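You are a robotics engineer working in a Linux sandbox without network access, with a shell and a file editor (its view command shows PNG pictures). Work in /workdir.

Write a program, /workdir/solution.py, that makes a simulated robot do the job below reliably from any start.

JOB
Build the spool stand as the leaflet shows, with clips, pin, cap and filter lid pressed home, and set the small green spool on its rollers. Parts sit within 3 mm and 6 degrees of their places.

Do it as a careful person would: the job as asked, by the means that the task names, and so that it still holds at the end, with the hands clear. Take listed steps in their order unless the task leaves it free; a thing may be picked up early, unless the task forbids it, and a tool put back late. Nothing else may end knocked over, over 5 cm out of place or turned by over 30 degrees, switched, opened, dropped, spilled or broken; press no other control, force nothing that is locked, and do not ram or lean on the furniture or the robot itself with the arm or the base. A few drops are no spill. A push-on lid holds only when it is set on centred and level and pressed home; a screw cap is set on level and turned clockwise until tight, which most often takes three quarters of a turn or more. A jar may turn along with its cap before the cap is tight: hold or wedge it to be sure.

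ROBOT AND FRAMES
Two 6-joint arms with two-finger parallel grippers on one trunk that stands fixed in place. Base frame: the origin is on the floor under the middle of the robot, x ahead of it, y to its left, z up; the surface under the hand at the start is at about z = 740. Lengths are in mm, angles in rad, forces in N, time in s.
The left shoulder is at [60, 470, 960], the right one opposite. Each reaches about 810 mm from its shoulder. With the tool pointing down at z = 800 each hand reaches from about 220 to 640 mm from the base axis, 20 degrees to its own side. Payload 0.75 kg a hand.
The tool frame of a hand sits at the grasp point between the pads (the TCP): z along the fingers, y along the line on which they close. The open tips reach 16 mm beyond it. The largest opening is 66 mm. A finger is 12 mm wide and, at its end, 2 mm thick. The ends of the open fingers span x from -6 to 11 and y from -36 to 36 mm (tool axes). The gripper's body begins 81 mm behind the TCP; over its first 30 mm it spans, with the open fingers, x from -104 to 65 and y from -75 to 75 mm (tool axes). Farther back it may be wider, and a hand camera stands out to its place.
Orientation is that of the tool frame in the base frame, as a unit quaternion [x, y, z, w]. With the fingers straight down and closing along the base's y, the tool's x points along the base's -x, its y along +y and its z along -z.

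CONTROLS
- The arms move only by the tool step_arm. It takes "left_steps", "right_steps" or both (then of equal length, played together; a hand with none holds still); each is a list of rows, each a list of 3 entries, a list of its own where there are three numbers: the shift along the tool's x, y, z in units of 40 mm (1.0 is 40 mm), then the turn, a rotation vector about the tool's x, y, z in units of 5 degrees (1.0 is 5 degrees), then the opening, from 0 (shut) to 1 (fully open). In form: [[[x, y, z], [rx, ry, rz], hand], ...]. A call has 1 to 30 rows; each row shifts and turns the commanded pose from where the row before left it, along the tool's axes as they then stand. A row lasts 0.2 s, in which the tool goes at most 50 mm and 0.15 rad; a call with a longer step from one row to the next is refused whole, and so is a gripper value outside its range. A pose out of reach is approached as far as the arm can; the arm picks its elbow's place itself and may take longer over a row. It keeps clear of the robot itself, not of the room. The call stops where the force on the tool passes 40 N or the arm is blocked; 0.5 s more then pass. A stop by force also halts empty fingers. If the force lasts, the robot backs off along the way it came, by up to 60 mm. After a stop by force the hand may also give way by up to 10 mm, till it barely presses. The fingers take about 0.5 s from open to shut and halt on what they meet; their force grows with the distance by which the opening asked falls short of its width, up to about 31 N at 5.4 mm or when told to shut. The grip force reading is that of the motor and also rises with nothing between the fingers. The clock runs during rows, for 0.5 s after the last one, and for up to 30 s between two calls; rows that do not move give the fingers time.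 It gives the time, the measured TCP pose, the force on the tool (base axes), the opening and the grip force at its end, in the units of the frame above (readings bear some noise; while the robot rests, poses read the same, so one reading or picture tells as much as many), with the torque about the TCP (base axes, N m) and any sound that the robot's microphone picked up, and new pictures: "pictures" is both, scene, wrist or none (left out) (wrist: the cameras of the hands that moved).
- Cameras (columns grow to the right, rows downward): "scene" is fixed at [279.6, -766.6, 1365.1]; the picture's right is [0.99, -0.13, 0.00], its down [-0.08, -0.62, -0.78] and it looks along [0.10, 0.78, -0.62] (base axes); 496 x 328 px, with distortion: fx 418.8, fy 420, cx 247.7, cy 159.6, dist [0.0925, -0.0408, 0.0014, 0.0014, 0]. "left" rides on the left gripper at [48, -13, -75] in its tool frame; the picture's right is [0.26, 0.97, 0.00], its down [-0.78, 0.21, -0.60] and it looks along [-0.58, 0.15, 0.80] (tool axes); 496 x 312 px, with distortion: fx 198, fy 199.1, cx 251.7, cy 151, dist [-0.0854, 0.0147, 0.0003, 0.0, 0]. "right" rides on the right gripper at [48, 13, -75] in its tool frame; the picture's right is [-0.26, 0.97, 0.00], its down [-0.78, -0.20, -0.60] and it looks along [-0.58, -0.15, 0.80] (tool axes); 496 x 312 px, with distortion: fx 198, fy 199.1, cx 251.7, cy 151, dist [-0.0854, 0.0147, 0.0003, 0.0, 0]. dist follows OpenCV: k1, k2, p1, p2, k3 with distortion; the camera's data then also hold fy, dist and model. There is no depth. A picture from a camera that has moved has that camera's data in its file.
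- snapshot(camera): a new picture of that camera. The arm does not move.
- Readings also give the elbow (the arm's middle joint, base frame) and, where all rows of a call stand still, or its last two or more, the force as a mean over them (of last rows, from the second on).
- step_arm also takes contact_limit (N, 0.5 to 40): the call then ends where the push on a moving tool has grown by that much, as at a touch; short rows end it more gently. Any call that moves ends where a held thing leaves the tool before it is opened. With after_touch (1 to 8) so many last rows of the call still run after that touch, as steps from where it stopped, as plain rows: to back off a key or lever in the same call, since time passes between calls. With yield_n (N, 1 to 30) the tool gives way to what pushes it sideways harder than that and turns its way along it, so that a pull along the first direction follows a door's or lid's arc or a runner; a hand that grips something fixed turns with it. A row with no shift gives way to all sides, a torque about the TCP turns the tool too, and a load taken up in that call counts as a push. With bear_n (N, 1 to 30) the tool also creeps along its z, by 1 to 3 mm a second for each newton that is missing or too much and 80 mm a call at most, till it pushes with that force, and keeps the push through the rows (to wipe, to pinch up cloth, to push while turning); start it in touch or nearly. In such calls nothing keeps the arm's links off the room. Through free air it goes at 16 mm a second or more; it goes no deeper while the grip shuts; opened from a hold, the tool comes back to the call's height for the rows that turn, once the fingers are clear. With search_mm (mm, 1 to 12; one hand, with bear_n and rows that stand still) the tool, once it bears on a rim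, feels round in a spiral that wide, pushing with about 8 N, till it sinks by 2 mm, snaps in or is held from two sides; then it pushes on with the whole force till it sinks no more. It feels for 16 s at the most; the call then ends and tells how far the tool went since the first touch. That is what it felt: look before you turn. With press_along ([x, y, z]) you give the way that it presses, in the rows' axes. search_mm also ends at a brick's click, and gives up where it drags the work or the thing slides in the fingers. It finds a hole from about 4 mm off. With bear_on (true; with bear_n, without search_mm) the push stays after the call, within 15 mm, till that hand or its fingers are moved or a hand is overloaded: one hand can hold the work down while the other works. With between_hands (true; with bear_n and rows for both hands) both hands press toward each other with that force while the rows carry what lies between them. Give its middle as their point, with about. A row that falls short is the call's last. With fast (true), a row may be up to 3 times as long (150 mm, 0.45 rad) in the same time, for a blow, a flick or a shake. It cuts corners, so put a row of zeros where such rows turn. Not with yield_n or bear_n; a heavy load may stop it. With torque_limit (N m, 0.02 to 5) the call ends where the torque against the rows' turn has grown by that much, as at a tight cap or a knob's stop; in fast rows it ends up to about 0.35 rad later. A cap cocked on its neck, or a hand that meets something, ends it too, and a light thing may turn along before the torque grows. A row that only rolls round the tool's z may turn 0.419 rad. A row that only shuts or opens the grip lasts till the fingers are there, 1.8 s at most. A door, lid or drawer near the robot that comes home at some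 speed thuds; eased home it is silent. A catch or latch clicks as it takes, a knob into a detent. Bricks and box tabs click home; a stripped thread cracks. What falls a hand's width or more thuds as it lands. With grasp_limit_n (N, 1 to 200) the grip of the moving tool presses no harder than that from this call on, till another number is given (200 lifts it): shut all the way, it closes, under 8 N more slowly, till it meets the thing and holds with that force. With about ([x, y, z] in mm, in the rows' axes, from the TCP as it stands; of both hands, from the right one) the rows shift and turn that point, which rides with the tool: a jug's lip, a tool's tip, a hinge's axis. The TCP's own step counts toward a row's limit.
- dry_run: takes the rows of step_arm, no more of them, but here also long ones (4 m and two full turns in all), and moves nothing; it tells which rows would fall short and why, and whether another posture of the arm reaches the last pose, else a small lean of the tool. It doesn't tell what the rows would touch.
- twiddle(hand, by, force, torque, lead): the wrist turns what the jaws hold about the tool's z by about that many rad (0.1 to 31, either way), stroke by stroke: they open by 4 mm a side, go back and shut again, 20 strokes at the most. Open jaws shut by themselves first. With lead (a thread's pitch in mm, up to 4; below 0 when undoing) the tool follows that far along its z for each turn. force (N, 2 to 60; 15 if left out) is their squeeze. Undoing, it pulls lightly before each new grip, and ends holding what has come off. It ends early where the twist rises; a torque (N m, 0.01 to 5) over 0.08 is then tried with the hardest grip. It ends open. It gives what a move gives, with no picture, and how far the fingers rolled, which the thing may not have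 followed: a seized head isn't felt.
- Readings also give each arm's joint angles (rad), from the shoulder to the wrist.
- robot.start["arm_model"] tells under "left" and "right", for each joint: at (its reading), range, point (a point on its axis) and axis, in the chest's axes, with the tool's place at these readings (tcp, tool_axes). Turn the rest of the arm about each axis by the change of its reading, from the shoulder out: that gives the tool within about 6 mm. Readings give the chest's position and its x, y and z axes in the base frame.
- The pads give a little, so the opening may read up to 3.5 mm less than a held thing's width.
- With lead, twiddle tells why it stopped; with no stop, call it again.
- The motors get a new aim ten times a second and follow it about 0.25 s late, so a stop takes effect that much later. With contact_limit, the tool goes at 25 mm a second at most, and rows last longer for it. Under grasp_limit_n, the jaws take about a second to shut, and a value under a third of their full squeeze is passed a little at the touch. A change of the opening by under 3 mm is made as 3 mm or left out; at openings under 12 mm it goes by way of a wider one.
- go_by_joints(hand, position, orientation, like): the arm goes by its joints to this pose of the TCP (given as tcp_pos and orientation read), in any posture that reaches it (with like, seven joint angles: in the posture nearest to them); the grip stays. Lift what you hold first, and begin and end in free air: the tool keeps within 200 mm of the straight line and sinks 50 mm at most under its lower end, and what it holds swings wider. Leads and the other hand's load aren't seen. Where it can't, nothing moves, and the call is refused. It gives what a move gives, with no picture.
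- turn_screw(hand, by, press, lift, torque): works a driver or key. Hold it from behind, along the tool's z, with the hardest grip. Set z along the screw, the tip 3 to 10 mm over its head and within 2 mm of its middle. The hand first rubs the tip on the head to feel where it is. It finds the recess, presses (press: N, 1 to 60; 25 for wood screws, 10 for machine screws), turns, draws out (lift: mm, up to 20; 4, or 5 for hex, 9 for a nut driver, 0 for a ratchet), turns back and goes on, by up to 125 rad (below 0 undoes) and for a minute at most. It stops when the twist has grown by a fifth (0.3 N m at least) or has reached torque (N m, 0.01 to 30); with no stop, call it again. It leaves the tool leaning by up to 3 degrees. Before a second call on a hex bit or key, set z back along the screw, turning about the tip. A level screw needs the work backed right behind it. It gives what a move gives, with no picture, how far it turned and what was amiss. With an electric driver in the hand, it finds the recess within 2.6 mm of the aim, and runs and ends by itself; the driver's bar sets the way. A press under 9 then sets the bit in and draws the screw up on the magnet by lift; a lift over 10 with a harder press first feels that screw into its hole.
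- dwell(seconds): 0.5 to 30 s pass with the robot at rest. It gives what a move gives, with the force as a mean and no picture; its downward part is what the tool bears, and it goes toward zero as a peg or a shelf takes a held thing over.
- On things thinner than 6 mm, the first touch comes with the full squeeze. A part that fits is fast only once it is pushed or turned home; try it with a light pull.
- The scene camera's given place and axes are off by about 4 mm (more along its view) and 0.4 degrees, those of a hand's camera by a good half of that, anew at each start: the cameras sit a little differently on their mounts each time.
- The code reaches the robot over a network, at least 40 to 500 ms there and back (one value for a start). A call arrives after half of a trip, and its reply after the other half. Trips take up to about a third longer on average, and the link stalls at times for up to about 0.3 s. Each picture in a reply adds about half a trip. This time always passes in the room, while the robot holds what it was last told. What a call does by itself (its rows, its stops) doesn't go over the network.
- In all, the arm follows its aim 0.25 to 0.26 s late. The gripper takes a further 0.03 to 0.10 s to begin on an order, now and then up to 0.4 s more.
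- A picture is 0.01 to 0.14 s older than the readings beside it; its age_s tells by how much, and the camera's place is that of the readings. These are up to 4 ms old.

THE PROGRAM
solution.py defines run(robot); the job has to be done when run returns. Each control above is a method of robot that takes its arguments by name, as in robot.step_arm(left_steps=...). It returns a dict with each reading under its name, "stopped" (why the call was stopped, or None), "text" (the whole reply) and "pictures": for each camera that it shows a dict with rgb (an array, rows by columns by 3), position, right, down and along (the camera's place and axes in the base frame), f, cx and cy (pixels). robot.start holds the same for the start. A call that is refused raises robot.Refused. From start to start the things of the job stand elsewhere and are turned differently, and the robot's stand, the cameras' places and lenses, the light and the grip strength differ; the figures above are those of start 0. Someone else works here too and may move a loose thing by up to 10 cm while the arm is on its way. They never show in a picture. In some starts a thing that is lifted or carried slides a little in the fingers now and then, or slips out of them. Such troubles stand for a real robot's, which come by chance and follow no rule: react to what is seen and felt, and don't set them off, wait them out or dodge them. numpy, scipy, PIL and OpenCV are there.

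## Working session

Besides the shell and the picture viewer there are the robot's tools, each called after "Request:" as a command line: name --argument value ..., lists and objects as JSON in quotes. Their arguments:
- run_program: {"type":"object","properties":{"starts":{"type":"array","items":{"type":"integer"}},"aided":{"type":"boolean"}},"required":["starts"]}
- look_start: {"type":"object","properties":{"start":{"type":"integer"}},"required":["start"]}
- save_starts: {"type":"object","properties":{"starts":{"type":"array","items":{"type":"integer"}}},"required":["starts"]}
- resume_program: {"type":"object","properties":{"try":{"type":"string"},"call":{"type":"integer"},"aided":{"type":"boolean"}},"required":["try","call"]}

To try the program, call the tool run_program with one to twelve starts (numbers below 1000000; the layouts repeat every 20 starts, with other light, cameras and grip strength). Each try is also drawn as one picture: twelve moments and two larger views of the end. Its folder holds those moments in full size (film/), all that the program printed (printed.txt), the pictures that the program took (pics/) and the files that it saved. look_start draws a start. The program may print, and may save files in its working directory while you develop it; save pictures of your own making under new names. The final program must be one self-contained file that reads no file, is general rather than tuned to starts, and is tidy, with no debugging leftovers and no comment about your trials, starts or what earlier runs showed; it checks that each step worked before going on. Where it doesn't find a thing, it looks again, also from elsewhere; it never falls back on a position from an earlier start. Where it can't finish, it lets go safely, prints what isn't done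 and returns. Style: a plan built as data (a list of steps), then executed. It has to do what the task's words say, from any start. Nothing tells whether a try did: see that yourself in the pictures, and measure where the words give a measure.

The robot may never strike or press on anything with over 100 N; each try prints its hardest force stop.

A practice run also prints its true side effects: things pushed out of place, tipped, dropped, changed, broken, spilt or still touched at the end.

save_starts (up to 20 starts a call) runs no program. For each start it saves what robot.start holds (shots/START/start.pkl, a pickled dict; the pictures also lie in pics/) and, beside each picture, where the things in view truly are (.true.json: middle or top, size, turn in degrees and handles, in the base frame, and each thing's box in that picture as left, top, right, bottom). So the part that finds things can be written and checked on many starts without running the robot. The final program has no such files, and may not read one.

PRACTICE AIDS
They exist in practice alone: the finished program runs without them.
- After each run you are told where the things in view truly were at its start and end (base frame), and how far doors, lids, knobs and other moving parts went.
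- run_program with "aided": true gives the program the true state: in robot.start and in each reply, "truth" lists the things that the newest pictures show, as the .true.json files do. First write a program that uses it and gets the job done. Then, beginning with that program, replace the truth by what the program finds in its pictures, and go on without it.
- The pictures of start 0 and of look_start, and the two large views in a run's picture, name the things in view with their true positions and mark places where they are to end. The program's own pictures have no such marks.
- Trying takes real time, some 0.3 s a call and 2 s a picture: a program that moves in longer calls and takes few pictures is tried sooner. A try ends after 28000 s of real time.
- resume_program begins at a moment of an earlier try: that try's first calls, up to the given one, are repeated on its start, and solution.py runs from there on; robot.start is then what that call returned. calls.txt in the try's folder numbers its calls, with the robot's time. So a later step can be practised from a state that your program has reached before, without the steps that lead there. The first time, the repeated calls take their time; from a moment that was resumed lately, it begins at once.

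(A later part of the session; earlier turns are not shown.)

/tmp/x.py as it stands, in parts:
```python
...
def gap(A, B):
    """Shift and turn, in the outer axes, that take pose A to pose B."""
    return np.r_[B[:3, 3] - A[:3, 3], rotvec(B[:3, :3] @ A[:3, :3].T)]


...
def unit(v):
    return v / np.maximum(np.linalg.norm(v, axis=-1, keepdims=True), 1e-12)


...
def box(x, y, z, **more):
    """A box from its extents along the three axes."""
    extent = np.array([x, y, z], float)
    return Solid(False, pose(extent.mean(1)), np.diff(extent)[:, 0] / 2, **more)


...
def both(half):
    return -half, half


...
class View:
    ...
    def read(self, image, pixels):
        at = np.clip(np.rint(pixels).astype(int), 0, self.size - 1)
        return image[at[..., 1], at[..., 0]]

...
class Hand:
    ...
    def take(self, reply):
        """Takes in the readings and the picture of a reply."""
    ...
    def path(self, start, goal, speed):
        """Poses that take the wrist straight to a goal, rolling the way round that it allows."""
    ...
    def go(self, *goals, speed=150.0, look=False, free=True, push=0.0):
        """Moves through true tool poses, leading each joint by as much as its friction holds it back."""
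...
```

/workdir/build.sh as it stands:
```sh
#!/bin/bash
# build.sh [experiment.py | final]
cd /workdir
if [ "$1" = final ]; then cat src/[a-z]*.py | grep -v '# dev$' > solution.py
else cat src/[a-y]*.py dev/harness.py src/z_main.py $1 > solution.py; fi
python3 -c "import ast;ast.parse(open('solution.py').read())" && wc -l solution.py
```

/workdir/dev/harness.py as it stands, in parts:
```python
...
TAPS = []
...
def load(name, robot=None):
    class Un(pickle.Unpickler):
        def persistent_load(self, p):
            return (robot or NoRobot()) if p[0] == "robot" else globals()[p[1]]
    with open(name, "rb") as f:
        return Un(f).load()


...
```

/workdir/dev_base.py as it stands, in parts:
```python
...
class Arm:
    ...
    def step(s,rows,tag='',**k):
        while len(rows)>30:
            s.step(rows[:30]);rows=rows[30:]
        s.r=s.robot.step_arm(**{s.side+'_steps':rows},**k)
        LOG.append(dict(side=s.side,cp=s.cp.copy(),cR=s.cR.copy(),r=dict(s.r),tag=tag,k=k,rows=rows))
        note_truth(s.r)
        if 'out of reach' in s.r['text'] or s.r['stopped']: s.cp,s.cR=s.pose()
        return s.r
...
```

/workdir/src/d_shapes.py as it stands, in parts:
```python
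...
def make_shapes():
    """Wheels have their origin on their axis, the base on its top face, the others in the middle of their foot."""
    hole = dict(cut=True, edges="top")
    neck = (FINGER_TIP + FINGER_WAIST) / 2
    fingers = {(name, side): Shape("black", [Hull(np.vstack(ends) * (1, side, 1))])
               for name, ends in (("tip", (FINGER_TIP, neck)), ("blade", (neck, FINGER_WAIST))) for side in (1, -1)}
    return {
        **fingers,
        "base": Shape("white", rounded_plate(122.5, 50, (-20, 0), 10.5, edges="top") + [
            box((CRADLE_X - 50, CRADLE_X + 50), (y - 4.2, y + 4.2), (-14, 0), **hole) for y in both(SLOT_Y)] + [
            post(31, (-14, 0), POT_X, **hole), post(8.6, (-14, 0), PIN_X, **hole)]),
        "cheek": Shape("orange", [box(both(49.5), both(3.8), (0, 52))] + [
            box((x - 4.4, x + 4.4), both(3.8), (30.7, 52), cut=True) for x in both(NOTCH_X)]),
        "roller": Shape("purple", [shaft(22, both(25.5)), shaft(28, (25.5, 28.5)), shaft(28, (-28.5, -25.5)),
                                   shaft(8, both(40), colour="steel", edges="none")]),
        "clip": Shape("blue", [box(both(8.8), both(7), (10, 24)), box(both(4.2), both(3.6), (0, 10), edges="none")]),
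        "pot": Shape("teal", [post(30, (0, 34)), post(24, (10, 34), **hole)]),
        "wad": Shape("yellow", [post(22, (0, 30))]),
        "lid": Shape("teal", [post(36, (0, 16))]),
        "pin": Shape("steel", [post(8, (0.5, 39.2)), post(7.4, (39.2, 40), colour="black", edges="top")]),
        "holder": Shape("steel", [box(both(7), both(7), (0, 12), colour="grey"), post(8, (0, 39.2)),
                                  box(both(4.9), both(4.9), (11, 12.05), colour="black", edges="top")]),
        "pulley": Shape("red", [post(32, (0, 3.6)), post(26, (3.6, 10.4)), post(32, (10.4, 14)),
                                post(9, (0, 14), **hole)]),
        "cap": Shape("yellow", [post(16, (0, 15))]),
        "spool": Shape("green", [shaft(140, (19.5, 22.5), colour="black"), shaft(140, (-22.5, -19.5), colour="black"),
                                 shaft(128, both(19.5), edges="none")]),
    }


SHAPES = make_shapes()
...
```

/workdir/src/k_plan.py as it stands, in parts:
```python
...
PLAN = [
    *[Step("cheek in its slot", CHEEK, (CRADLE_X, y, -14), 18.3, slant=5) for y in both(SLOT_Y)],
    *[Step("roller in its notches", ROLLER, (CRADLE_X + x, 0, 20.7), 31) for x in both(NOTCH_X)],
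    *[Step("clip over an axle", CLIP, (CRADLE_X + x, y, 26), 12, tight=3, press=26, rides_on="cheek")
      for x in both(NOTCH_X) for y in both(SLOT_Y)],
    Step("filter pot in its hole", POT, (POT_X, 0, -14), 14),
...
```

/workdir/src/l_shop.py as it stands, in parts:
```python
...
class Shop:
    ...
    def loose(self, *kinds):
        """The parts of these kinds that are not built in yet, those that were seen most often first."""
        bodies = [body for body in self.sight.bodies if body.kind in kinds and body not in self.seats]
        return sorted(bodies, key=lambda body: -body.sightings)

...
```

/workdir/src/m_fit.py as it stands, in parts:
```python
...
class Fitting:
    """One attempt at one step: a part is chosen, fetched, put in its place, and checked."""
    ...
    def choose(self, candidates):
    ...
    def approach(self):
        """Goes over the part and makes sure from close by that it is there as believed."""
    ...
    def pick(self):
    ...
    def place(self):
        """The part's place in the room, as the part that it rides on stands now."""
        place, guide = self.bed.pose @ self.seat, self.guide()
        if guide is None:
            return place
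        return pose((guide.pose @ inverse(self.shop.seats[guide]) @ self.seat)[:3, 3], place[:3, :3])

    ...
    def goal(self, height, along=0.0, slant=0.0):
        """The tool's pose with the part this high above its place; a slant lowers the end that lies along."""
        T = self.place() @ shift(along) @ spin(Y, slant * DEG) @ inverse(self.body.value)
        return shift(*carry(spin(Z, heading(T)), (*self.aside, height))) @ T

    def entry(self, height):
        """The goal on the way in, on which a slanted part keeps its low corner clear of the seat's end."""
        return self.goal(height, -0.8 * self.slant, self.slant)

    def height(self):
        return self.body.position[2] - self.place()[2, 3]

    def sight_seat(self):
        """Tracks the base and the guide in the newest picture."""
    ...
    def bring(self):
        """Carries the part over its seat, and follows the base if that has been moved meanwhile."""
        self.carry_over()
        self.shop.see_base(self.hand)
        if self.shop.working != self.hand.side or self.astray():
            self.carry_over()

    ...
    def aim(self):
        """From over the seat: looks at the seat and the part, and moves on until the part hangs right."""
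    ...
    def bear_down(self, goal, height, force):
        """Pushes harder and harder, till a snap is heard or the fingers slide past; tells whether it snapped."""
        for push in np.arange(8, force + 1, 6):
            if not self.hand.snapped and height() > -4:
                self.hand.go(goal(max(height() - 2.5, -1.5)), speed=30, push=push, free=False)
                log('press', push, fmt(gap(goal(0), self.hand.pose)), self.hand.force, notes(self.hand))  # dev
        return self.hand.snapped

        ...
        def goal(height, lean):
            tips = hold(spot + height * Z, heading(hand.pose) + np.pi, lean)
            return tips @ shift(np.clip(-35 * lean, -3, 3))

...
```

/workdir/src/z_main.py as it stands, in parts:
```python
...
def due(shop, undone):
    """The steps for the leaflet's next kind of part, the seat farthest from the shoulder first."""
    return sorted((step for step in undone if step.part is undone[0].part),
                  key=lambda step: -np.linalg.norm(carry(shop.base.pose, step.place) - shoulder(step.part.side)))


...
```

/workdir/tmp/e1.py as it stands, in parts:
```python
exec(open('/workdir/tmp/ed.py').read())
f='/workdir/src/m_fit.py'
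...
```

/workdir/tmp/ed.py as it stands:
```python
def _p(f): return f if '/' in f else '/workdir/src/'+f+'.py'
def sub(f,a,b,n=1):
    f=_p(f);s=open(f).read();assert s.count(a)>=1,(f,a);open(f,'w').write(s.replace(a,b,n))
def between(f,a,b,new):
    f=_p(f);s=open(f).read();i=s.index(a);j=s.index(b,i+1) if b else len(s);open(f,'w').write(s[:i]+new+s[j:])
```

```bash
cd /workdir && nproc && cat > tmp/replay.py <<'EOF'
"""replay.py RUNGLOB kind 'shape-expr' ... : errors of the held part over its seat, with other shapes"""
import sys,glob,pickle,re,os,io,contextlib
os.environ['OMP_NUM_THREADS']=os.environ['OPENBLAS_NUM_THREADS']='1'
src=''.join(open(f).read() for f in sorted(glob.glob('/workdir/src/[a-y]*.py'))+['/workdir/dev/harness.py','/workdir/src/z_main.py'])
exec(src)
cv2.setNumThreads(1)
shot=lambda *a,**k:None
SEAT={'clip':([(-47.5+x,y) for x in(38,-38) for y in(34,-34)],798.3,'clip'),'pot':([(51.5,0)],763,'filter pot'),'lid':([(51.5,0)],782,'lid'),'pin':([(100.5,0)],766,'pulley pin'),
      'pulley':([(100.5,0)],767,'guide pulley'),'cap':([(100.5,0)],783.3,'cap'),'wad':([(51.5,0)],771,'wad'),'cheek':([(-47.5,34),(-47.5,-34)],772,'cheek'),'roller':([(-85.5,0),(-9.5,0)],780.4,'roller')}
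class Done(Exception): pass
class Fake:
    class Refused(Exception): pass
    def __init__(s,R,calls): s.R,s.calls=R,calls
    def step_arm(s,pictures=None,**k):
        if not pictures:
            if not s.R[s.calls+1].get('pictures'): s.calls+=1
            return {**s.R[s.calls],'pictures':{}}
        s.calls+=1
        while not s.R[s.calls].get('pictures'):
            s.hand.take(s.R[s.calls]); s.calls+=1
        return s.R[s.calls]
    go_by_joints=step_arm
ORIG=dict(SHAPES)
def job(a):
    d,ck,kind,variants=a
    R={c:r for c,_,_,r in pickle.load(open(d+'replies.pkl','rb'))[1:]}
    out=[]
    for v in variants:
        SHAPES.update(ORIG)
        robot=Fake(R,ck);shop=load(d+'ck%03d.pkl'%ck,robot);TAPS[:]=[robot]
        done=[b.value for b in shop.seats]
        undone=[s for s in PLAN if not any(b.kind==s.part.kind and np.linalg.norm(b.value[:2,3]-s.place[:2])<5 for b in shop.seats)]
        steps=due(shop,undone)
        if steps[0].part.kind!=kind: return None
        f=Fitting(shop,steps[0],1)
        try:
            with contextlib.redirect_stdout(io.StringIO()):
                f.choose(shop.loose(*f.part.kinds)[:len(steps)]);robot.hand=f.hand
                if v: exec(v,globals())
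                f.approach();f.pick();f.bring();f.aim();f.hand.go(f.entry(f.step.mouth+7),speed=60,look=True);f.sight_seat()
        except Exception as e:
            out.append([np.nan]*3);continue
        g=gap(f.place(),f.body.pose)[:3]
        r=R[robot.calls];T=r.get('truth') or []
        b=[t for t in T if 'stand base' in t['name']]
        places,z,name=SEAT[kind]
        c=[t for t in T if name in t['name'] and t['centre'][2]>z+5]
        if not b or not c: return None
        b=b[0];a=np.radians(b['yaw']);Rm=np.array([[np.cos(a),-np.sin(a)],[np.sin(a),np.cos(a)]])
        c=np.array(max(c,key=lambda t:t['centre'][2])['centre'])
        t=min((c-np.r_[Rm@p+b['centre'][:2],z] for p in places),key=lambda v:np.linalg.norm(v[:2]))
        ray=c-f.hand.camera.position;h=unit(ray[:2]);e=t-g
        out.append([e[:2]@h,e[1]*h[0]-e[0]*h[1],e[2]])
    return d.split('/')[-2],ck,np.array(out)
if __name__=='__main__':
    from multiprocessing import Pool
    kind,variants=sys.argv[2],['']+sys.argv[3:]
    jobs=[]
    for d in sorted(d for p in sys.argv[1].split(',') for d in glob.glob(f'/workdir/runs/{p}*/')):
        for l in open(d+'printed.txt'):
            w=l.split()
            if len(w)>3 and w[1]=='==' and kind in w[2:4] and os.path.exists(d+'ck%03d.pkl'%int(w[0])): jobs.append((d,int(w[0]),kind,variants))
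    res=[r for r in Pool(os.cpu_count()).map(job,jobs,1) if r and np.abs(r[2][0]).max()<12]
    if os.environ.get('V'):
        for n,ck,o in res: print(n,ck,*o)
    A=np.array([r[2] for r in res])
    for i,v in enumerate(variants): print(len(A),int(np.isnan(A[:,i,0]).sum()),'mean',np.nanmean(A[:,i],0),'sd',np.nanstd(A[:,i],0),'max',np.nanmax(np.abs(A[:,i]),0),v[:90])
EOF
mk() { echo "SHAPES['clip']=Shape('blue',[box(both($1),both($2),($3,$4)),box(both(4.2),both(3.6),(0,10),edges='none')])"; }
time V=1 python3 tmp/replay.py 058 clip "$(mk 8.6 6.8 10 23.8)" "$(mk 8.4 6.7 10 23.8)" "$(mk 8.4 6.7 11 23.8)"  "$(mk 8.5 6.8 12 23.8)"
```

```text
2
058_start400 121 [-1.6 -0.4  1.1] [-0.7 -0.5 -0.7] [ 0.  -0.1 -1.8] [ 1.1 -0.3 -2.4] [ 1.  -0.2 -2. ]
058_start400 135 [-0.9 -0.4  1.2] [-0.2 -0.5 -0.2] [ 2.4  0.1 -3.6] [ 0.9 -0.5 -1.8] [ 1.3 -0.2 -1.7]
058_start400 151 [ 0.  -1.7 -0.7] [ 0.7 -1.7 -2.5] [ 1.4 -1.5 -4. ] [ 1.5 -1.6 -4.1] [ 1.4 -1.7 -3.6]
058_start401 144 [ 0.2 -1.1  0.8] [ 2.3 -1.4 -1.9] [ 1.1 -1.7 -1.5] [ 4.6 -1.3 -3.9] [nan nan nan]
058_start401 161 [-4.2  0.1  4.1] [-2.7 -0.4  1.5] [nan nan nan] [nan nan nan] [nan nan nan]
058_start401 365 [-0.1  1.4  5.4] [1.2 1.5 3. ] [1.8 1.5 1.7] [ 5.3  2.4 -1.8] [3.5 2.  0.7]
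058_start402 152 [-2.3 -0.2  2.8] [-1.2 -0.4  0.9] [-0.6 -0.3 -0.4] [-0.1 -0.2 -0.8] [ 1.1  0.9 -1.6]
058_start402 167 [-1.7 -1.9  2.2] [-1.3 -1.9  0.8] [ 2.8 -0.7 -3.8] [ 0.6 -1.3 -1.4] [ 0.7 -0.7 -1.6]
058_start405 141 [-0.5  0.9  1.5] [0. 1. 0.] [ 0.7  1.  -1.5] [ 1.2  1.3 -1.9] [ 1.3  1.4 -1.4]
058_start405 157 [-2.5 -0.7  1.9] [-1.7 -0.7  0.1] [-1.  -0.6 -1.5] [-0.4 -0.5 -1.9] [ 0.2 -0.2 -2.1]
10 0 mean [-1.4 -0.4  2. ] sd [1.3 1.  1.7] max [4.2 1.9 5.4] 
10 0 mean [-0.3 -0.5  0.1] sd [1.4 1.  1.5] max [2.7 1.9 3. ] SHAPES['clip']=Shape('blue',[box(both(8.6),both(6.8),(10,23.8)),box(both(4.2),both(3.6),(0
10 1 mean [ 1.  -0.2 -1.8] sd [1.2 1.  1.7] max [2.8 1.7 4. ] SHAPES['clip']=Shape('blue',[box(both(8.4),both(6.7),(10,23.8)),box(both(4.2),both(3.6),(0
10 1 mean [ 1.7 -0.2 -2.2] sd [1.9 1.2 1. ] max [5.3 2.4 4.1] SHAPES['clip']=Shape('blue',[box(both(8.4),both(6.7),(11,23.8)),box(both(4.2),both(3.6),(0
10 2 mean [ 1.3  0.2 -1.7] sd [0.9 1.1 1.1] max [3.5 2.  3.6] SHAPES['clip']=Shape('blue',[box(both(8.5),both(6.8),(12,23.8)),box(both(4.2),both(3.6),(0
real	2m9.042s
user	4m1.182s
sys	0m1.318s
```

```bash
cd /workdir && python3 - <<'EOF'
exec(open('/workdir/tmp/ed.py').read())
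sub('d_shapes','box(both(8.8), both(7), (10, 24))','box(both(8.6), both(6.8), (10, 23.8))')
sub('m_fit','''height() > -4:
                self.hand.go(goal(max(height() - 2.5, -1.5)), speed=30''','''height() > -6:
                self.hand.go(goal(height() - 2), speed=30''')
EOF
./build.sh; rm -rf runs/05[0-6]_* runs/047_*/pics runs/048_*
```

```text
2329 solution.py
```

Request:
run_program --starts '[460,461,462,463,464,465,466,467,468,469,470,471]' --aided true

```text
start 460: the program ran to its end; ended at 758 s after 279 calls; force stops 0; side effects: none; picture: runs/059_start460/film.png
truly, at the start (base frame, mm): spool stand base middle [432.0, 56.0, 750.0], turned 91.0 degrees; side cheek middle [369.0, 394.0, 770.0], turned -84.0 degrees; spool roller middle [399.0, 308.0, 758.0], turned -84.0 degrees; side cheek middle [429.0, 400.0, 770.0], turned -84.0 degrees; spool roller middle [405.0, 253.0, 758.0], turned -84.0 degrees; filter pot middle [434.0, -185.0, 761.0], turned -75.0 degrees; filter wad middle [452.0, -253.0, 759.0], turned -75.0 degrees; guide pulley middle [524.0, -234.0, 751.0], turned -75.0 degrees; small green spool middle [519.0, 357.0, 814.0], turned -84.0 degrees; axle clip middle [360.0, -199.0, 756.0], turned -75.0 degrees; axle clip middle [374.0, -252.0, 756.0], turned -75.0 degrees; axle clip middle [388.0, -305.0, 756.0], turned -75.0 degrees; axle clip middle [402.0, -358.0, 756.0], turned -75.0 degrees; filter lid middle [471.0, -325.0, 752.0], turned -75.0 degrees; pulley pin middle [507.0, -166.0, 764.0], turned -75.0 degrees; pin cap middle [543.0, -306.0, 751.0], turned -75.0 degrees
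truly, at the end (base frame, mm): spool stand base middle [423.0, -13.0, 750.0], turned -24.0 degrees; side cheek middle [365.0, -24.0, 772.0], turned -24.0 degrees; spool roller middle [345.0, 22.0, 780.0], turned -25.0 degrees; side cheek middle [394.0, 37.0, 772.0], turned 156.0 degrees; spool roller middle [414.0, -9.0, 780.0], turned 156.0 degrees; filter pot middle [470.0, -34.0, 763.0], turned -68.0 degrees; filter wad middle [469.0, -34.0, 771.0], turned -53.0 degrees; guide pulley middle [523.0, -234.0, 751.0], turned -75.0 degrees; small green spool middle [519.0, 357.0, 814.0], turned -84.0 degrees; axle clip middle [400.0, -40.0, 798.0], turned 154.0 degrees; axle clip middle [359.0, 53.0, 798.0], turned -24.0 degrees; axle clip middle [331.0, -9.0, 798.0], turned 155.0 degrees; axle clip middle [428.0, 22.0, 798.0], turned -24.0 degrees; filter lid middle [470.0, -326.0, 752.0], turned -75.0 degrees; pin cap middle [542.0, -307.0, 751.0], turned -75.0 degrees; spool stand parts tray middle [459.0, 349.0, 746.0], turned -84.0 degrees

start 461: the program ran to its end; ended at 620 s after 322 calls; force stops 0; side effects: none; picture: runs/059_start461/film.png
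truly, at the start (base frame, mm): spool stand base middle [476.0, 100.0, 750.0], turned -74.0 degrees; side cheek middle [331.0, 474.0, 770.0], turned -85.0 degrees; spool roller middle [359.0, 387.0, 758.0], turned -85.0 degrees; side cheek middle [391.0, 479.0, 770.0], turned -85.0 degrees; spool roller middle [364.0, 333.0, 758.0], turned -85.0 degrees; filter pot middle [389.0, -148.0, 761.0], turned -75.0 degrees; filter wad middle [407.0, -215.0, 759.0], turned -75.0 degrees; guide pulley middle [480.0, -195.0, 751.0], turned -75.0 degrees; small green spool middle [480.0, 434.0, 814.0], turned -85.0 degrees; axle clip middle [315.0, -163.0, 756.0], turned -75.0 degrees; axle clip middle [330.0, -216.0, 756.0], turned -75.0 degrees; axle clip middle [344.0, -269.0, 756.0], turned -75.0 degrees; axle clip middle [359.0, -322.0, 756.0], turned -75.0 degrees; filter lid middle [427.0, -287.0, 752.0], turned -75.0 degrees; pulley pin middle [461.0, -128.0, 764.0], turned -75.0 degrees; pin cap middle [500.0, -267.0, 751.0], turned -75.0 degrees
truly, at the end (base frame, mm): spool stand base middle [327.0, 34.0, 750.0], turned 142.0 degrees; side cheek middle [344.0, -22.0, 772.0], turned -38.0 degrees; spool roller middle [335.0, 29.0, 780.0], turned -38.0 degrees; side cheek middle [386.0, 32.0, 772.0], turned 142.0 degrees; spool roller middle [396.0, -17.0, 780.0], turned 142.0 degrees; guide pulley middle [248.0, 96.0, 767.0], turned -176.0 degrees; small green spool middle [365.0, 5.0, 851.0], turned -38.0 degrees; axle clip middle [314.0, 2.0, 798.0], turned -38.0 degrees; axle clip middle [374.0, -45.0, 798.0], turned -38.0 degrees; axle clip middle [416.0, 9.0, 798.0], turned -38.0 degrees; axle clip middle [356.0, 55.0, 798.0], turned -38.0 degrees;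 filter lid middle [287.0, 66.0, 782.0], turned -33.0 degrees; pin cap middle [248.0, 95.0, 783.0], turned -7.0 degrees; spool stand parts tray middle [421.0, 427.0, 746.0], turned -85.0 degrees; spool stand fittings tray middle [412.0, -225.0, 748.0], turned -74.0 degrees

start 462: the program ran to its end; ended at 627 s after 323 calls; force stops 0; side effects: none; picture: runs/059_start462/film.png
truly, at the start (base frame, mm): spool stand base middle [427.0, 53.0, 750.0], turned 108.0 degrees; side cheek middle [290.0, 416.0, 770.0], turned -85.0 degrees; spool roller middle [317.0, 329.0, 758.0], turned -85.0 degrees; side cheek middle [350.0, 421.0, 770.0], turned -85.0 degrees; spool roller middle [322.0, 274.0, 758.0], turned -85.0 degrees; filter pot middle [350.0, -186.0, 761.0], turned -94.0 degrees; filter wad middle [345.0, -256.0, 759.0], turned -94.0 degrees; guide pulley middle [420.0, -261.0, 751.0], turned -94.0 degrees; small green spool middle [439.0, 375.0, 814.0], turned -85.0 degrees; axle clip middle [275.0, -177.0, 756.0], turned -94.0 degrees; axle clip middle [272.0, -231.0, 756.0], turned -94.0 degrees; axle clip middle [268.0, -286.0, 756.0], turned -94.0 degrees; axle clip middle [265.0, -341.0, 756.0], turned -94.0 degrees; filter lid middle [341.0, -331.0, 752.0], turned -94.0 degrees; pulley pin middle [425.0, -191.0, 764.0], turned -94.0 degrees; pin cap middle [415.0, -336.0, 751.0], turned -94.0 degrees
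truly, at the end (base frame, mm): spool stand base middle [330.0, 2.0, 750.0], turned -17.0 degrees; side cheek middle [275.0, -17.0, 772.0], turned -16.0 degrees; spool roller middle [321.0, 5.0, 780.0], turned 164.0 degrees; filter pot middle [379.0, -12.0, 763.0], turned -68.0 degrees; guide pulley middle [426.0, -26.0, 767.0], turned -91.0 degrees; small green spool middle [285.0, 17.0, 851.0], turned -16.0 degrees; axle clip middle [311.0, -28.0, 798.0], turned 163.0 degrees; axle clip middle [238.0, -6.0, 798.0], turned 164.0 degrees; filter lid middle [379.0, -12.0, 782.0], turned -63.0 degrees; pin cap middle [427.0, -26.0, 783.0], turned -68.0 degrees; spool stand parts tray middle [380.0, 370.0, 746.0], turned -86.0 degrees; spool stand fittings tray middle [345.0, -268.0, 748.0], turned -93.0 degrees

start 463: the program ran to its end; ended at 599 s after 306 calls; force stops 0; side effects: none; picture: runs/059_start463/film.png
truly, at the start (base frame, mm): spool stand base middle [486.0, 37.0, 750.0], turned 67.0 degrees; side cheek middle [345.0, 430.0, 770.0], turned -87.0 degrees; spool roller middle [369.0, 342.0, 758.0], turned -87.0 degrees; side cheek middle [405.0, 433.0, 770.0], turned -87.0 degrees; spool roller middle [372.0, 287.0, 758.0], turned -87.0 degrees; filter pot middle [432.0, -186.0, 761.0], turned -80.0 degrees; filter wad middle [443.0, -255.0, 759.0], turned -80.0 degrees; guide pulley middle [517.0, -242.0, 751.0], turned -80.0 degrees; small green spool middle [493.0, 383.0, 814.0], turned -87.0 degrees; axle clip middle [357.0, -193.0, 756.0], turned -80.0 degrees; axle clip middle [366.0, -247.0, 756.0], turned -80.0 degrees; axle clip middle [375.0, -302.0, 756.0], turned -80.0 degrees; axle clip middle [384.0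, -356.0, 756.0], turned -80.0 degrees; filter lid middle [456.0, -329.0, 752.0], turned -80.0 degrees; pulley pin middle [506.0, -173.0, 764.0], turned -80.0 degrees; pin cap middle [530.0, -316.0, 751.0], turned -80.0 degrees
truly, at the end (base frame, mm): spool stand base middle [400.0, -27.0, 750.0], turned -31.0 degrees; side cheek middle [341.0, -32.0, 772.0], turned -31.0 degrees; side cheek middle [376.0, 27.0, 772.0], turned 149.0 degrees; spool roller middle [391.0, -22.0, 780.0], turned 149.0 degrees; filter pot middle [445.0, -53.0, 763.0], turned -68.0 degrees; guide pulley middle [486.0, -78.0, 767.0], turned -114.0 degrees; small green spool middle [359.0, -1.0, 851.0], turned -31.0 degrees; axle clip middle [374.0, -51.0, 798.0], turned 149.0 degrees; axle clip middle [309.0, -12.0, 798.0], turned -30.0 degrees; filter lid middle [445.0, -53.0, 782.0], turned -34.0 degrees; pin cap middle [487.0, -78.0, 783.0], turned -67.0 degrees; spool stand parts tray middle [433.0, 381.0, 746.0], turned -88.0 degrees; spool stand fittings tray middle [447.0, -266.0, 748.0], turned -80.0 degrees

start 464: the program ran to its end; ended at 693 s after 311 calls; force stops 0; side effects: none; picture: runs/059_start464/film.png
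truly, at the start (base frame, mm): spool stand base middle [482.0, -9.0, 750.0], turned 106.0 degrees; side cheek middle [381.0, 361.0, 770.0], turned -93.0 degrees; spool roller middle [396.0, 271.0, 758.0], turned -93.0 degrees; side cheek middle [441.0, 358.0, 770.0], turned -93.0 degrees; spool roller middle [393.0, 216.0, 758.0], turned -93.0 degrees; filter pot middle [456.0, -255.0, 761.0], turned -98.0 degrees; filter wad middle [446.0, -325.0, 759.0], turned -98.0 degrees; guide pulley middle [520.0, -335.0, 751.0], turned -98.0 degrees; small green spool middle [523.0, 299.0, 814.0], turned -93.0 degrees; axle clip middle [383.0, -239.0, 756.0], turned -98.0 degrees; axle clip middle [375.0, -294.0, 756.0], turned -98.0 degrees; axle clip middle [367.0, -348.0, 756.0], turned -98.0 degrees; axle clip middle [359.0, -403.0, 756.0], turned -98.0 degrees; filter lid middle [435.0, -399.0, 752.0], turned -98.0 degrees; pulley pin middle [530.0, -266.0, 764.0], turned -98.0 degrees; pin cap middle [509.0, -410.0, 751.0], turned -98.0 degrees
truly, at the end (base frame, mm): spool stand base middle [355.0, -49.0, 750.0], turned -96.0 degrees; side cheek middle [394.0, -5.0, 772.0], turned 84.0 degrees; side cheek middle [326.0, 2.0, 772.0], turned 84.0 degrees; spool roller middle [356.0, -40.0, 780.0], turned -96.0 degrees; filter pot middle [349.0, -100.0, 763.0], turned -83.0 degrees; guide pulley middle [344.0, -150.0, 767.0], turned -52.0 degrees; small green spool middle [360.0, -1.0, 851.0], turned -96.0 degrees; axle clip middle [330.0, 40.0, 798.0], turned -96.0 degrees; axle clip middle [389.0, -43.0, 798.0], turned -97.0 degrees; axle clip middle [322.0, -36.0, 798.0], turned -96.0 degrees; filter lid middle [349.0, -100.0, 782.0], turned -74.0 degrees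; pin cap middle [344.0, -149.0, 783.0], turned -58.0 degrees; spool stand fittings tray middle [449.0, -336.0, 748.0], turned -98.0 degrees; spool stand parts tray middle [463.0, 303.0, 746.0], turned -94.0 degrees

start 465: the program ran to its end; ended at 679 s after 293 calls; force stops 0; side effects: none; picture: runs/059_start465/film.png
truly, at the start (base frame, mm): spool stand base middle [409.0, 137.0, 750.0], turned -95.0 degrees; side cheek middle [311.0, 520.0, 770.0], turned -86.0 degrees; spool roller middle [337.0, 432.0, 758.0], turned -86.0 degrees; side cheek middle [371.0, 524.0, 770.0], turned -86.0 degrees; spool roller middle [341.0, 378.0, 758.0], turned -86.0 degrees; filter pot middle [420.0, -88.0, 761.0], turned -87.0 degrees; filter wad middle [424.0, -158.0, 759.0], turned -87.0 degrees; guide pulley middle [498.0, -154.0, 751.0], turned -87.0 degrees; small green spool middle [460.0, 476.0, 814.0], turned -86.0 degrees; axle clip middle [345.0, -87.0, 756.0], turned -87.0 degrees; axle clip middle [348.0, -142.0, 756.0], turned -87.0 degrees; axle clip middle [350.0, -197.0, 756.0], turned -87.0 degrees; axle clip middle [353.0, -252.0, 756.0], turned -87.0 degrees; filter lid middle [427.0, -233.0, 752.0], turned -87.0 degrees; pulley pin middle [495.0, -84.0, 764.0], turned -87.0 degrees; pin cap middle [502.0, -229.0, 751.0], turned -87.0 degrees
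truly, at the end (base frame, mm): spool stand base middle [359.0, 6.0, 750.0], turned -3.0 degrees; side cheek middle [310.0, -26.0, 772.0], turned 177.0 degrees; spool roller middle [273.0, 10.0, 780.0], turned -2.0 degrees; side cheek middle [313.0, 42.0, 772.0], turned 177.0 degrees; filter pot middle [411.0, 3.0, 763.0], turned -80.0 degrees; guide pulley middle [459.0, 1.0, 767.0], turned -93.0 degrees; small green spool middle [312.0, 11.0, 851.0], turned -3.0 degrees; axle clip middle [348.0, -28.0, 798.0], turned 177.0 degrees; axle clip middle [272.0, -24.0, 798.0], turned 177.0 degrees; filter lid middle [411.0, 3.0, 782.0], turned -62.0 degrees; pin cap middle [459.0, 1.0, 784.0], turned -54.0 degrees; spool stand parts tray middle [400.0, 472.0, 746.0], turned -86.0 degrees; spool stand fittings tray middle [426.0, -178.0, 748.0], turned -88.0 degrees

start 466: the program ran to its end; ended at 1019 s after 509 calls; force stops 0; side effects: none; picture: runs/059_start466/film.png
truly, at the start (base frame, mm): spool stand base middle [450.0, 57.0, 750.0], turned 21.0 degrees; side cheek middle [402.0, 399.0, 770.0], turned -88.0 degrees; spool roller middle [425.0, 311.0, 758.0], turned -88.0 degrees; side cheek middle [461.0, 401.0, 770.0], turned -88.0 degrees; spool roller middle [427.0, 256.0, 758.0], turned -88.0 degrees; filter pot middle [485.0, -136.0, 761.0], turned -96.0 degrees; filter wad middle [478.0, -206.0, 759.0], turned -96.0 degrees; guide pulley middle [553.0, -214.0, 751.0], turned -96.0 degrees; small green spool middle [548.0, 351.0, 814.0], turned -88.0 degrees; axle clip middle [411.0, -123.0, 756.0], turned -96.0 degrees; axle clip middle [406.0, -178.0, 756.0], turned -96.0 degrees; axle clip middle [400.0, -233.0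, 756.0], turned -96.0 degrees; axle clip middle [394.0, -288.0, 756.0], turned -96.0 degrees; filter lid middle [470.0, -280.0, 752.0], turned -96.0 degrees; pulley pin middle [560.0, -144.0, 764.0], turned -96.0 degrees; pin cap middle [545.0, -288.0, 751.0], turned -96.0 degrees
truly, at the end (base frame, mm): spool stand base middle [415.0, -6.0, 750.0], turned -20.0 degrees; side cheek middle [357.0, -58.0, 761.0], turned -11.0 degrees; spool roller middle [338.0, 23.0, 777.0], turned -16.0 degrees; side cheek middle [382.0, 43.0, 772.0], turned 160.0 degrees; spool roller middle [407.0, -3.0, 777.0], turned 160.0 degrees; filter pot middle [482.0, -138.0, 761.0], turned -95.0 degrees; filter wad middle [476.0, -208.0, 759.0], turned -95.0 degrees; guide pulley middle [551.0, -215.0, 751.0], turned -95.0 degrees; small green spool middle [548.0, 351.0, 814.0], turned -88.0 degrees; axle clip middle [398.0, -48.0, 780.0], turned 169.0 degrees; axle clip middle [403.0, -182.0, 756.0], turned -98.0 degrees; axle clip middle [345.0, 50.0, 798.0], turned -16.0 degrees; axle clip middle [418.0, 30.0, 799.0], turned -20.0 degrees; filter lid middle [470.0, -283.0, 752.0], turned -95.0 degrees; pin cap middle [544.0, -289.0, 751.0], turned -95.0 degrees; spool stand parts tray middle [488.0, 347.0, 746.0], turned -88.0 degrees

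start 467: the program ran to its end; ended at 615 s after 272 calls; force stops 0; side effects: none; picture: runs/059_start467/film.png
truly, at the start (base frame, mm): spool stand base middle [428.0, -7.0, 750.0], turned 112.0 degrees; side cheek middle [311.0, 330.0, 770.0], turned -78.0 degrees; spool roller middle [349.0, 247.0, 758.0], turned -78.0 degrees; side cheek middle [369.0, 342.0, 770.0], turned -78.0 degrees; spool roller middle [361.0, 193.0, 758.0], turned -78.0 degrees; filter pot middle [410.0, -217.0, 761.0], turned -83.0 degrees; filter wad middle [419.0, -287.0, 759.0], turned -83.0 degrees; guide pulley middle [494.0, -277.0, 751.0], turned -83.0 degrees; small green spool middle [464.0, 308.0, 814.0], turned -78.0 degrees; axle clip middle [335.0, -222.0, 756.0], turned -83.0 degrees; axle clip middle [342.0, -277.0, 756.0], turned -83.0 degrees; axle clip middle [350.0, -331.0, 756.0], turned -83.0 degrees; axle clip middle [357.0, -386.0, 756.0], turned -83.0 degrees; filter lid middle [429.0, -361.0, 752.0], turned -83.0 degrees; pulley pin middle [485.0, -208.0, 764.0], turned -83.0 degrees; pin cap middle [504.0, -351.0, 751.0], turned -83.0 degrees
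truly, at the end (base frame, mm): spool stand base middle [379.0, -32.0, 750.0], turned -13.0 degrees; side cheek middle [325.0, -55.0, 772.0], turned 167.0 degrees; side cheek middle [340.0, 12.0, 772.0], turned 167.0 degrees; spool roller middle [369.0, -31.0, 780.0], turned 167.0 degrees; filter pot middle [430.0, -43.0, 763.0], turned -78.0 degrees; guide pulley middle [477.0, -55.0, 767.0], turned -76.0 degrees; small green spool middle [332.0, -23.0, 851.0], turned -13.0 degrees; axle clip middle [377.0, 3.0, 798.0], turned 166.0 degrees; axle clip middle [303.0, 20.0, 798.0], turned 166.0 degrees; axle clip middle [362.0, -63.0, 798.0], turned 167.0 degrees; axle clip middle [288.0, -46.0, 798.0], turned 167.0 degrees; filter lid middle [430.0, -43.0, 782.0], turned -54.0 degrees; pin cap middle [477.0, -55.0, 783.0], turned -61.0 degrees; spool stand fittings tray middle [426.0, -297.0, 748.0], turned -82.0 degrees; spool stand parts tray middle [405.0, 295.0, 746.0], turned -78.0 degrees

start 468: the program ran to its end; ended at 718 s after 336 calls; force stops 0; side effects: none; picture: runs/059_start468/film.png
truly, at the start (base frame, mm): spool stand base middle [447.0, 13.0, 750.0], turned 153.0 degrees; side cheek middle [360.0, 336.0, 770.0], turned -80.0 degrees; spool roller middle [396.0, 252.0, 758.0], turned -80.0 degrees; side cheek middle [419.0, 346.0, 770.0], turned -80.0 degrees; spool roller middle [406.0, 197.0, 758.0], turned -80.0 degrees; filter pot middle [433.0, -193.0, 761.0], turned -82.0 degrees; filter wad middle [442.0, -263.0, 759.0], turned -82.0 degrees; guide pulley middle [517.0, -253.0, 751.0], turned -82.0 degrees; small green spool middle [513.0, 309.0, 814.0], turned -80.0 degrees; axle clip middle [358.0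, -198.0, 756.0], turned -82.0 degrees; axle clip middle [365.0, -253.0, 756.0], turned -82.0 degrees; axle clip middle [373.0, -307.0, 756.0], turned -82.0 degrees; axle clip middle [380.0, -362.0, 756.0], turned -82.0 degrees; filter lid middle [453.0, -337.0, 752.0], turned -82.0 degrees; pulley pin middle [507.0, -183.0, 764.0], turned -82.0 degrees; pin cap middle [527.0, -327.0, 751.0], turned -82.0 degrees
truly, at the end (base frame, mm): spool stand base middle [425.0, -27.0, 750.0], turned -35.0 degrees; side cheek middle [367.0, -28.0, 772.0], turned -35.0 degrees; spool roller middle [354.0, 22.0, 780.0], turned -35.0 degrees; side cheek middle [405.0, 28.0, 772.0], turned -35.0 degrees; spool roller middle [417.0, -22.0, 780.0], turned 145.0 degrees; filter pot middle [467.0, -55.0, 763.0], turned -81.0 degrees; small green spool middle [386.0, 1.0, 851.0], turned -35.0 degrees; axle clip middle [398.0, -49.0, 798.0], turned 145.0 degrees; axle clip middle [335.0, -6.0, 798.0], turned -34.0 degrees; filter lid middle [467.0, -55.0, 782.0], turned -37.0 degrees; spool stand fittings tray middle [447.0, -273.0, 748.0], turned -82.0 degrees; spool stand parts tray middle [454.0, 297.0, 746.0], turned -80.0 degrees

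start 469: the program ran to its end; ended at 685 s after 309 calls; force stops 0; side effects: none; picture: runs/059_start469/film.png
truly, at the start (base frame, mm): spool stand base middle [422.0, 25.0, 750.0], turned 23.0 degrees; side cheek middle [312.0, 371.0, 770.0], turned -88.0 degrees; spool roller middle [334.0, 282.0, 758.0], turned -88.0 degrees; side cheek middle [372.0, 372.0, 770.0], turned -88.0 degrees; spool roller middle [336.0, 227.0, 758.0], turned -88.0 degrees; filter pot middle [395.0, -166.0, 761.0], turned -92.0 degrees; filter wad middle [393.0, -236.0, 759.0], turned -92.0 degrees; guide pulley middle [468.0, -239.0, 751.0], turned -92.0 degrees; small green spool middle [458.0, 321.0, 814.0], turned -88.0 degrees; axle clip middle [320.0, -159.0, 756.0], turned -92.0 degrees; axle clip middle [318.0, -214.0, 756.0], turned -92.0 degrees; axle clip middle [317.0, -269.0, 756.0], turned -92.0 degrees; axle clip middle [315.0, -324.0, 756.0], turned -92.0 degrees; filter lid middle [390.0, -311.0, 752.0], turned -92.0 degrees; pulley pin middle [470.0, -169.0, 764.0], turned -92.0 degrees; pin cap middle [465.0, -314.0, 751.0], turned -92.0 degrees
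truly, at the end (base frame, mm): spool stand base middle [387.0, -21.0, 750.0], turned -21.0 degrees; side cheek middle [331.0, -35.0, 772.0], turned -21.0 degrees; spool roller middle [307.0, 10.0, 780.0], turned -21.0 degrees; side cheek middle [355.0, 28.0, 772.0], turned 159.0 degrees; spool roller middle [379.0, -17.0, 780.0], turned 159.0 degrees; filter pot middle [435.0, -40.0, 763.0], turned -76.0 degrees; guide pulley middle [481.0, -57.0, 767.0], turned 69.0 degrees; small green spool middle [344.0, -2.0, 851.0], turned -21.0 degrees; axle clip middle [391.0, 14.0, 798.0], turned -23.0 degrees; axle clip middle [320.0, 42.0, 798.0], turned 158.0 degrees; axle clip middle [366.0, -49.0, 798.0], turned 158.0 degrees; axle clip middle [295.0, -22.0, 798.0], turned 158.0 degrees; filter lid middle [435.0, -40.0, 782.0], turned -58.0 degrees; pin cap middle [481.0, -57.0, 783.0], turned -68.0 degrees; spool stand parts tray middle [399.0, 318.0, 746.0], turned -88.0 degrees; spool stand fittings tray middle [396.0, -248.0, 748.0], turned -92.0 degrees

start 470: the program ran to its end; ended at 615 s after 285 calls; force stops 0; side effects: none; picture: runs/059_start470/film.png
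truly, at the start (base frame, mm): spool stand base middle [416.0, 19.0, 750.0], turned 26.0 degrees; side cheek middle [348.0, 370.0, 770.0], turned -95.0 degrees; spool roller middle [359.0, 280.0, 758.0], turned -95.0 degrees; side cheek middle [407.0, 364.0, 770.0], turned -95.0 degrees; spool roller middle [354.0, 225.0, 758.0], turned -95.0 degrees; filter pot middle [394.0, -228.0, 761.0], turned -77.0 degrees; filter wad middle [410.0, -296.0, 759.0], turned -77.0 degrees; guide pulley middle [483.0, -279.0, 751.0], turned -77.0 degrees; small green spool middle [487.0, 303.0, 814.0], turned -95.0 degrees; axle clip middle [320.0, -240.0, 756.0], turned -77.0 degrees; axle clip middle [333.0, -294.0, 756.0], turned -77.0 degrees; axle clip middle [345.0, -347.0, 756.0], turned -77.0 degrees; axle clip middle [358.0, -401.0, 756.0], turned -77.0 degrees; filter lid middle [428.0, -369.0, 752.0], turned -77.0 degrees; pulley pin middle [467.0, -211.0, 764.0], turned -77.0 degrees; pin cap middle [501.0, -352.0, 751.0], turned -77.0 degrees
truly, at the end (base frame, mm): spool stand base middle [372.0, -32.0, 750.0], turned -23.0 degrees; side cheek middle [315.0, -44.0, 772.0], turned -23.0 degrees; spool roller middle [364.0, -28.0, 780.0], turned 157.0 degrees; filter pot middle [420.0, -52.0, 763.0], turned -55.0 degrees; guide pulley middle [464.0, -72.0, 767.0], turned -80.0 degrees; small green spool middle [328.0, -14.0, 852.0], turned -23.0 degrees; axle clip middle [350.0, -59.0, 798.0], turned 157.0 degrees; axle clip middle [280.0, -29.0, 798.0], turned -23.0 degrees; filter lid middle [420.0, -52.0, 782.0], turned -26.0 degrees; pin cap middle [464.0, -72.0, 784.0], turned -55.0 degrees; spool stand fittings tray middle [413.0, -307.0, 748.0], turned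 -76.0 degrees; spool stand parts tray middle [427.0, 307.0, 746.0], turned -95.0 degrees

start 471: the program ran to its end; ended at 725 s after 312 calls; force stops 0; side effects: none; picture: runs/059_start471/film.png
truly, at the start (base frame, mm): spool stand base middle [473.0, 44.0, 750.0], turned -91.0 degrees; side cheek middle [366.0, 410.0, 770.0], turned -95.0 degrees; spool roller middle [378.0, 320.0, 758.0], turned -95.0 degrees; side cheek middle [425.0, 405.0, 770.0], turned -95.0 degrees; spool roller middle [374.0, 265.0, 758.0], turned -95.0 degrees; filter pot middle [446.0, -149.0, 761.0], turned -87.0 degrees; filter wad middle [450.0, -219.0, 759.0], turned -87.0 degrees; guide pulley middle [525.0, -215.0, 751.0], turned -87.0 degrees; small green spool middle [506.0, 345.0, 814.0], turned -95.0 degrees; axle clip middle [371.0, -148.0, 756.0], turned -87.0 degrees; axle clip middle [374.0, -203.0, 756.0], turned -87.0 degrees; axle clip middle [377.0, -258.0, 756.0], turned -87.0 degrees; axle clip middle [380.0, -313.0, 756.0], turned -87.0 degrees; filter lid middle [454.0, -294.0, 752.0], turned -87.0 degrees; pulley pin middle [521.0, -145.0, 764.0], turned -87.0 degrees; pin cap middle [529.0, -290.0, 751.0], turned -87.0 degrees
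truly, at the end (base frame, mm): spool stand base middle [424.0, 5.0, 750.0], turned -29.0 degrees; side cheek middle [367.0, -2.0, 772.0], turned -29.0 degrees; spool roller middle [417.0, 10.0, 780.0], turned 151.0 degrees; filter pot middle [469.0, -20.0, 763.0], turned -71.0 degrees; guide pulley middle [512.0, -43.0, 767.0], turned -37.0 degrees; small green spool middle [384.0, 29.0, 851.0], turned -29.0 degrees; axle clip middle [400.0, -21.0, 798.0], turned 150.0 degrees; axle clip middle [333.0, 16.0, 798.0], turned 150.0 degrees; filter lid middle [469.0, -20.0, 782.0], turned -67.0 degrees; pin cap middle [512.0, -44.0, 783.0], turned -58.0 degrees; spool stand parts tray middle [446.0, 348.0, 746.0], turned -95.0 degrees; spool stand fittings tray middle [453.0, -231.0, 748.0], turned -87.0 degrees
```

```bash
cd /workdir && ./build.sh final >/dev/null; python3 tmp/sum.py 059 | grep -v ' ease ' | cut -c1-1100 | awk '/^##/{p=($2~/460|466/)} p' | cut -c1-700; grep -c attempt runs/059_*/printed.txt; grep -h attempt runs/059_start46[1-57-9]/printed.txt runs/059_start47*/printed.txt
```

```text
## 059_start460
   16 things
   35:cheek(l6,5/5).tttt 53:cheek(l6,5/5).<2,4,-1>t.<2,4,-1>?0ttttt.<2,4,-1>ttt 80:roller(l6,0/10).tttt 95:roller(l5,0/0).tttt 110:clip(r54,10/10*).ttppp 126:clip(r51,10/10*).ttpppp 
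  .ttpppp 
  .ttpp 159:clip(r20,0/0) 
   !clip over an axle, attempt 1: the part is not as it was
   161:clip(r22,0/0).ttpp 176:clip(r22,0/0).tpp 190:filter(r30,10/10).tt 202:wad(r70,10/10).ttt 
   !wad in the pot, attempt 1: the part stands proud of its place
   218:wad(r81,12/10) 
   !225 forget wad [469.6 -26.5 755.4]
   !wad in the pot, attempt 2: the part is not in the fingers
   !261 forget holder [298.8   7.7 744.9]
   !wad in the pot, attempt 3: the part is nowhere to be seen
   !Giving up: the part is nowhere to be seen. Not done: wad in the pot, lid on the pot, pin in its hole, pulley on the pin, cap on the pin, spool on the 
  
## 059_start466
   16 things
   34:cheek(l6,5/5).ttt 48:cheek(l9,5/5).?0tt.ttttt 71:roller(l6,5/7).tttt 88:roller(l5,0/0).ttt.tttt 107:clip(r53,10/10*).tpp 121:clip(r50,5/5*).ttpppp 
  .ttppp 146:clip(r21,0/0).tpp 159:clip(r21,0/0).<2,-0,7>ttpppp 
  ?00.<3,-0,8>?01t 
  ?00.<3,-0,8>?10ttpp 
  ?10.<3,-0,9>?00ttp 
  ?10.<3,-0,9>?00ttp 
  ttt 
   !clip over an axle, attempt 1: the part does not go home
   216:clip(r22,1/0)?10.?10ttp 
  ?10.?10ttp 
  ?10.?00ttp 
  ?10.?10tpp 
  t 
   !clip over an axle, attempt 2: the part does not go home
   254:clip(r22,0/0)?10.?10ttpp 
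  ?10.?00tpp 
  ?10.?10ttp 
  ?10.?10ttp 
  t 
   !clip over an axle, attempt 3: the part does not go home
   295:clip(r22,1/0)?10.?10ttp 
  ?10.?10tp 
  ?10.?10ttp 
  ?10.?00tpp 
  t 
   !clip over an axle, attempt 4: the part does not go home
   332:clip(r22,1/0)?10.?10ttp 
  ?10.?00tp 
  ?10.?00tp 
  ?10.?10ttpp 
  t 
   !clip over an axle, attempt 5: the part does not go home
   369:clip(r22,0/0)?10.?10tp 
  ?10.?10ttp 
  ?10.?10ttpp 
  ?10.?10tppp 
  tt 
   !clip over an axle, attempt 6: the part does not go home
   414:clip(r22,0/0)?10.?10ttpp 
  ?10.?10ttpp 
  ?10.?00ttpp 
  ?10.?00ttp 
  t 
   !clip over an axle, attempt 7: the part does not go home
   458:clip(r22,1/0)?10.?10ttp 
  ?10.?10ttpp 
  ?10.?10tp 
  ?10.?10ttp 
  ttt 
   !clip over an axle, attempt 8: the part does not go home
   !Giving up: the part does not go home. Not done: clip over an axle, filter pot in its hole, wad in the pot, lid on the pot, pin in its hole, pulley on 
  
runs/059_start460/printed.txt:4
runs/059_start461/printed.txt:1
runs/059_start462/printed.txt:0
runs/059_start463/printed.txt:1
runs/059_start464/printed.txt:0
runs/059_start465/printed.txt:3
runs/059_start466/printed.txt:8
runs/059_start467/printed.txt:0
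runs/059_start468/printed.txt:0
runs/059_start469/printed.txt:2
runs/059_start470/printed.txt:0
runs/059_start471/printed.txt:5
cheek in its slot, attempt 1: the part stands proud of its place
spool on the rollers, attempt 1: the part sits off its middle
clip over an axle, attempt 1: the part is not as it was
wad in the pot, attempt 1: the part is not as it was
pin in its hole, attempt 1: the part is not as it was
roller in its notches, attempt 1: the part stands proud of its place
clip over an axle, attempt 1: the part is not as it was
cheek in its slot, attempt 1: the part is not as it was
cheek in its slot, attempt 2: the part is not as it was
cheek in its slot, attempt 3: the part is not as it was
roller in its notches, attempt 1: the part is not in the fingers
wad in the pot, attempt 1: the part is not as it was
```

```bash
cd /workdir && python3 tmp/depth.py 059
```

```text
cheek 25 mean [ 0.5 -0.4  0.4 -0.2] sd [2.5 1.  0.9 0.4] sd after 2.4
roller 25 mean [ 0.3 -0.2  0.  -0. ] sd [0.5 0.5 0.4 0.3] sd after 0.6
clip 55 mean [-0.2 -0.4 -0.4  0.2] sd [1.  0.6 0.8 0.5] sd after 0.8
pot 11 mean [ 0.1 -0.1 -0.2  0.1] sd [0.4 0.4 0.3 0.2] sd after 0.4
wad 11 mean [-1.8 -0.1  3.5 -2. ] sd [1.3 0.7 1.8 1.1] sd after 0.4
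lid 10 mean [ 0.1  0.1  0.3 -0.2] sd [0.8 0.4 0.4 0.3] sd after 0.6
pin 10 mean [ 0.4  0.1 -0.4  0.2] sd [0.4 0.4 1.2 0.6] sd after 0.7
pulley 10 mean [ 0.4  0.1 -0.6  0.3] sd [0.6 0.4 0.5 0.3] sd after 0.5
cap 10 mean [-0.9  0.1  1.4 -0.9] sd [0.9 0.7 1.  0.7] sd after 0.4
```

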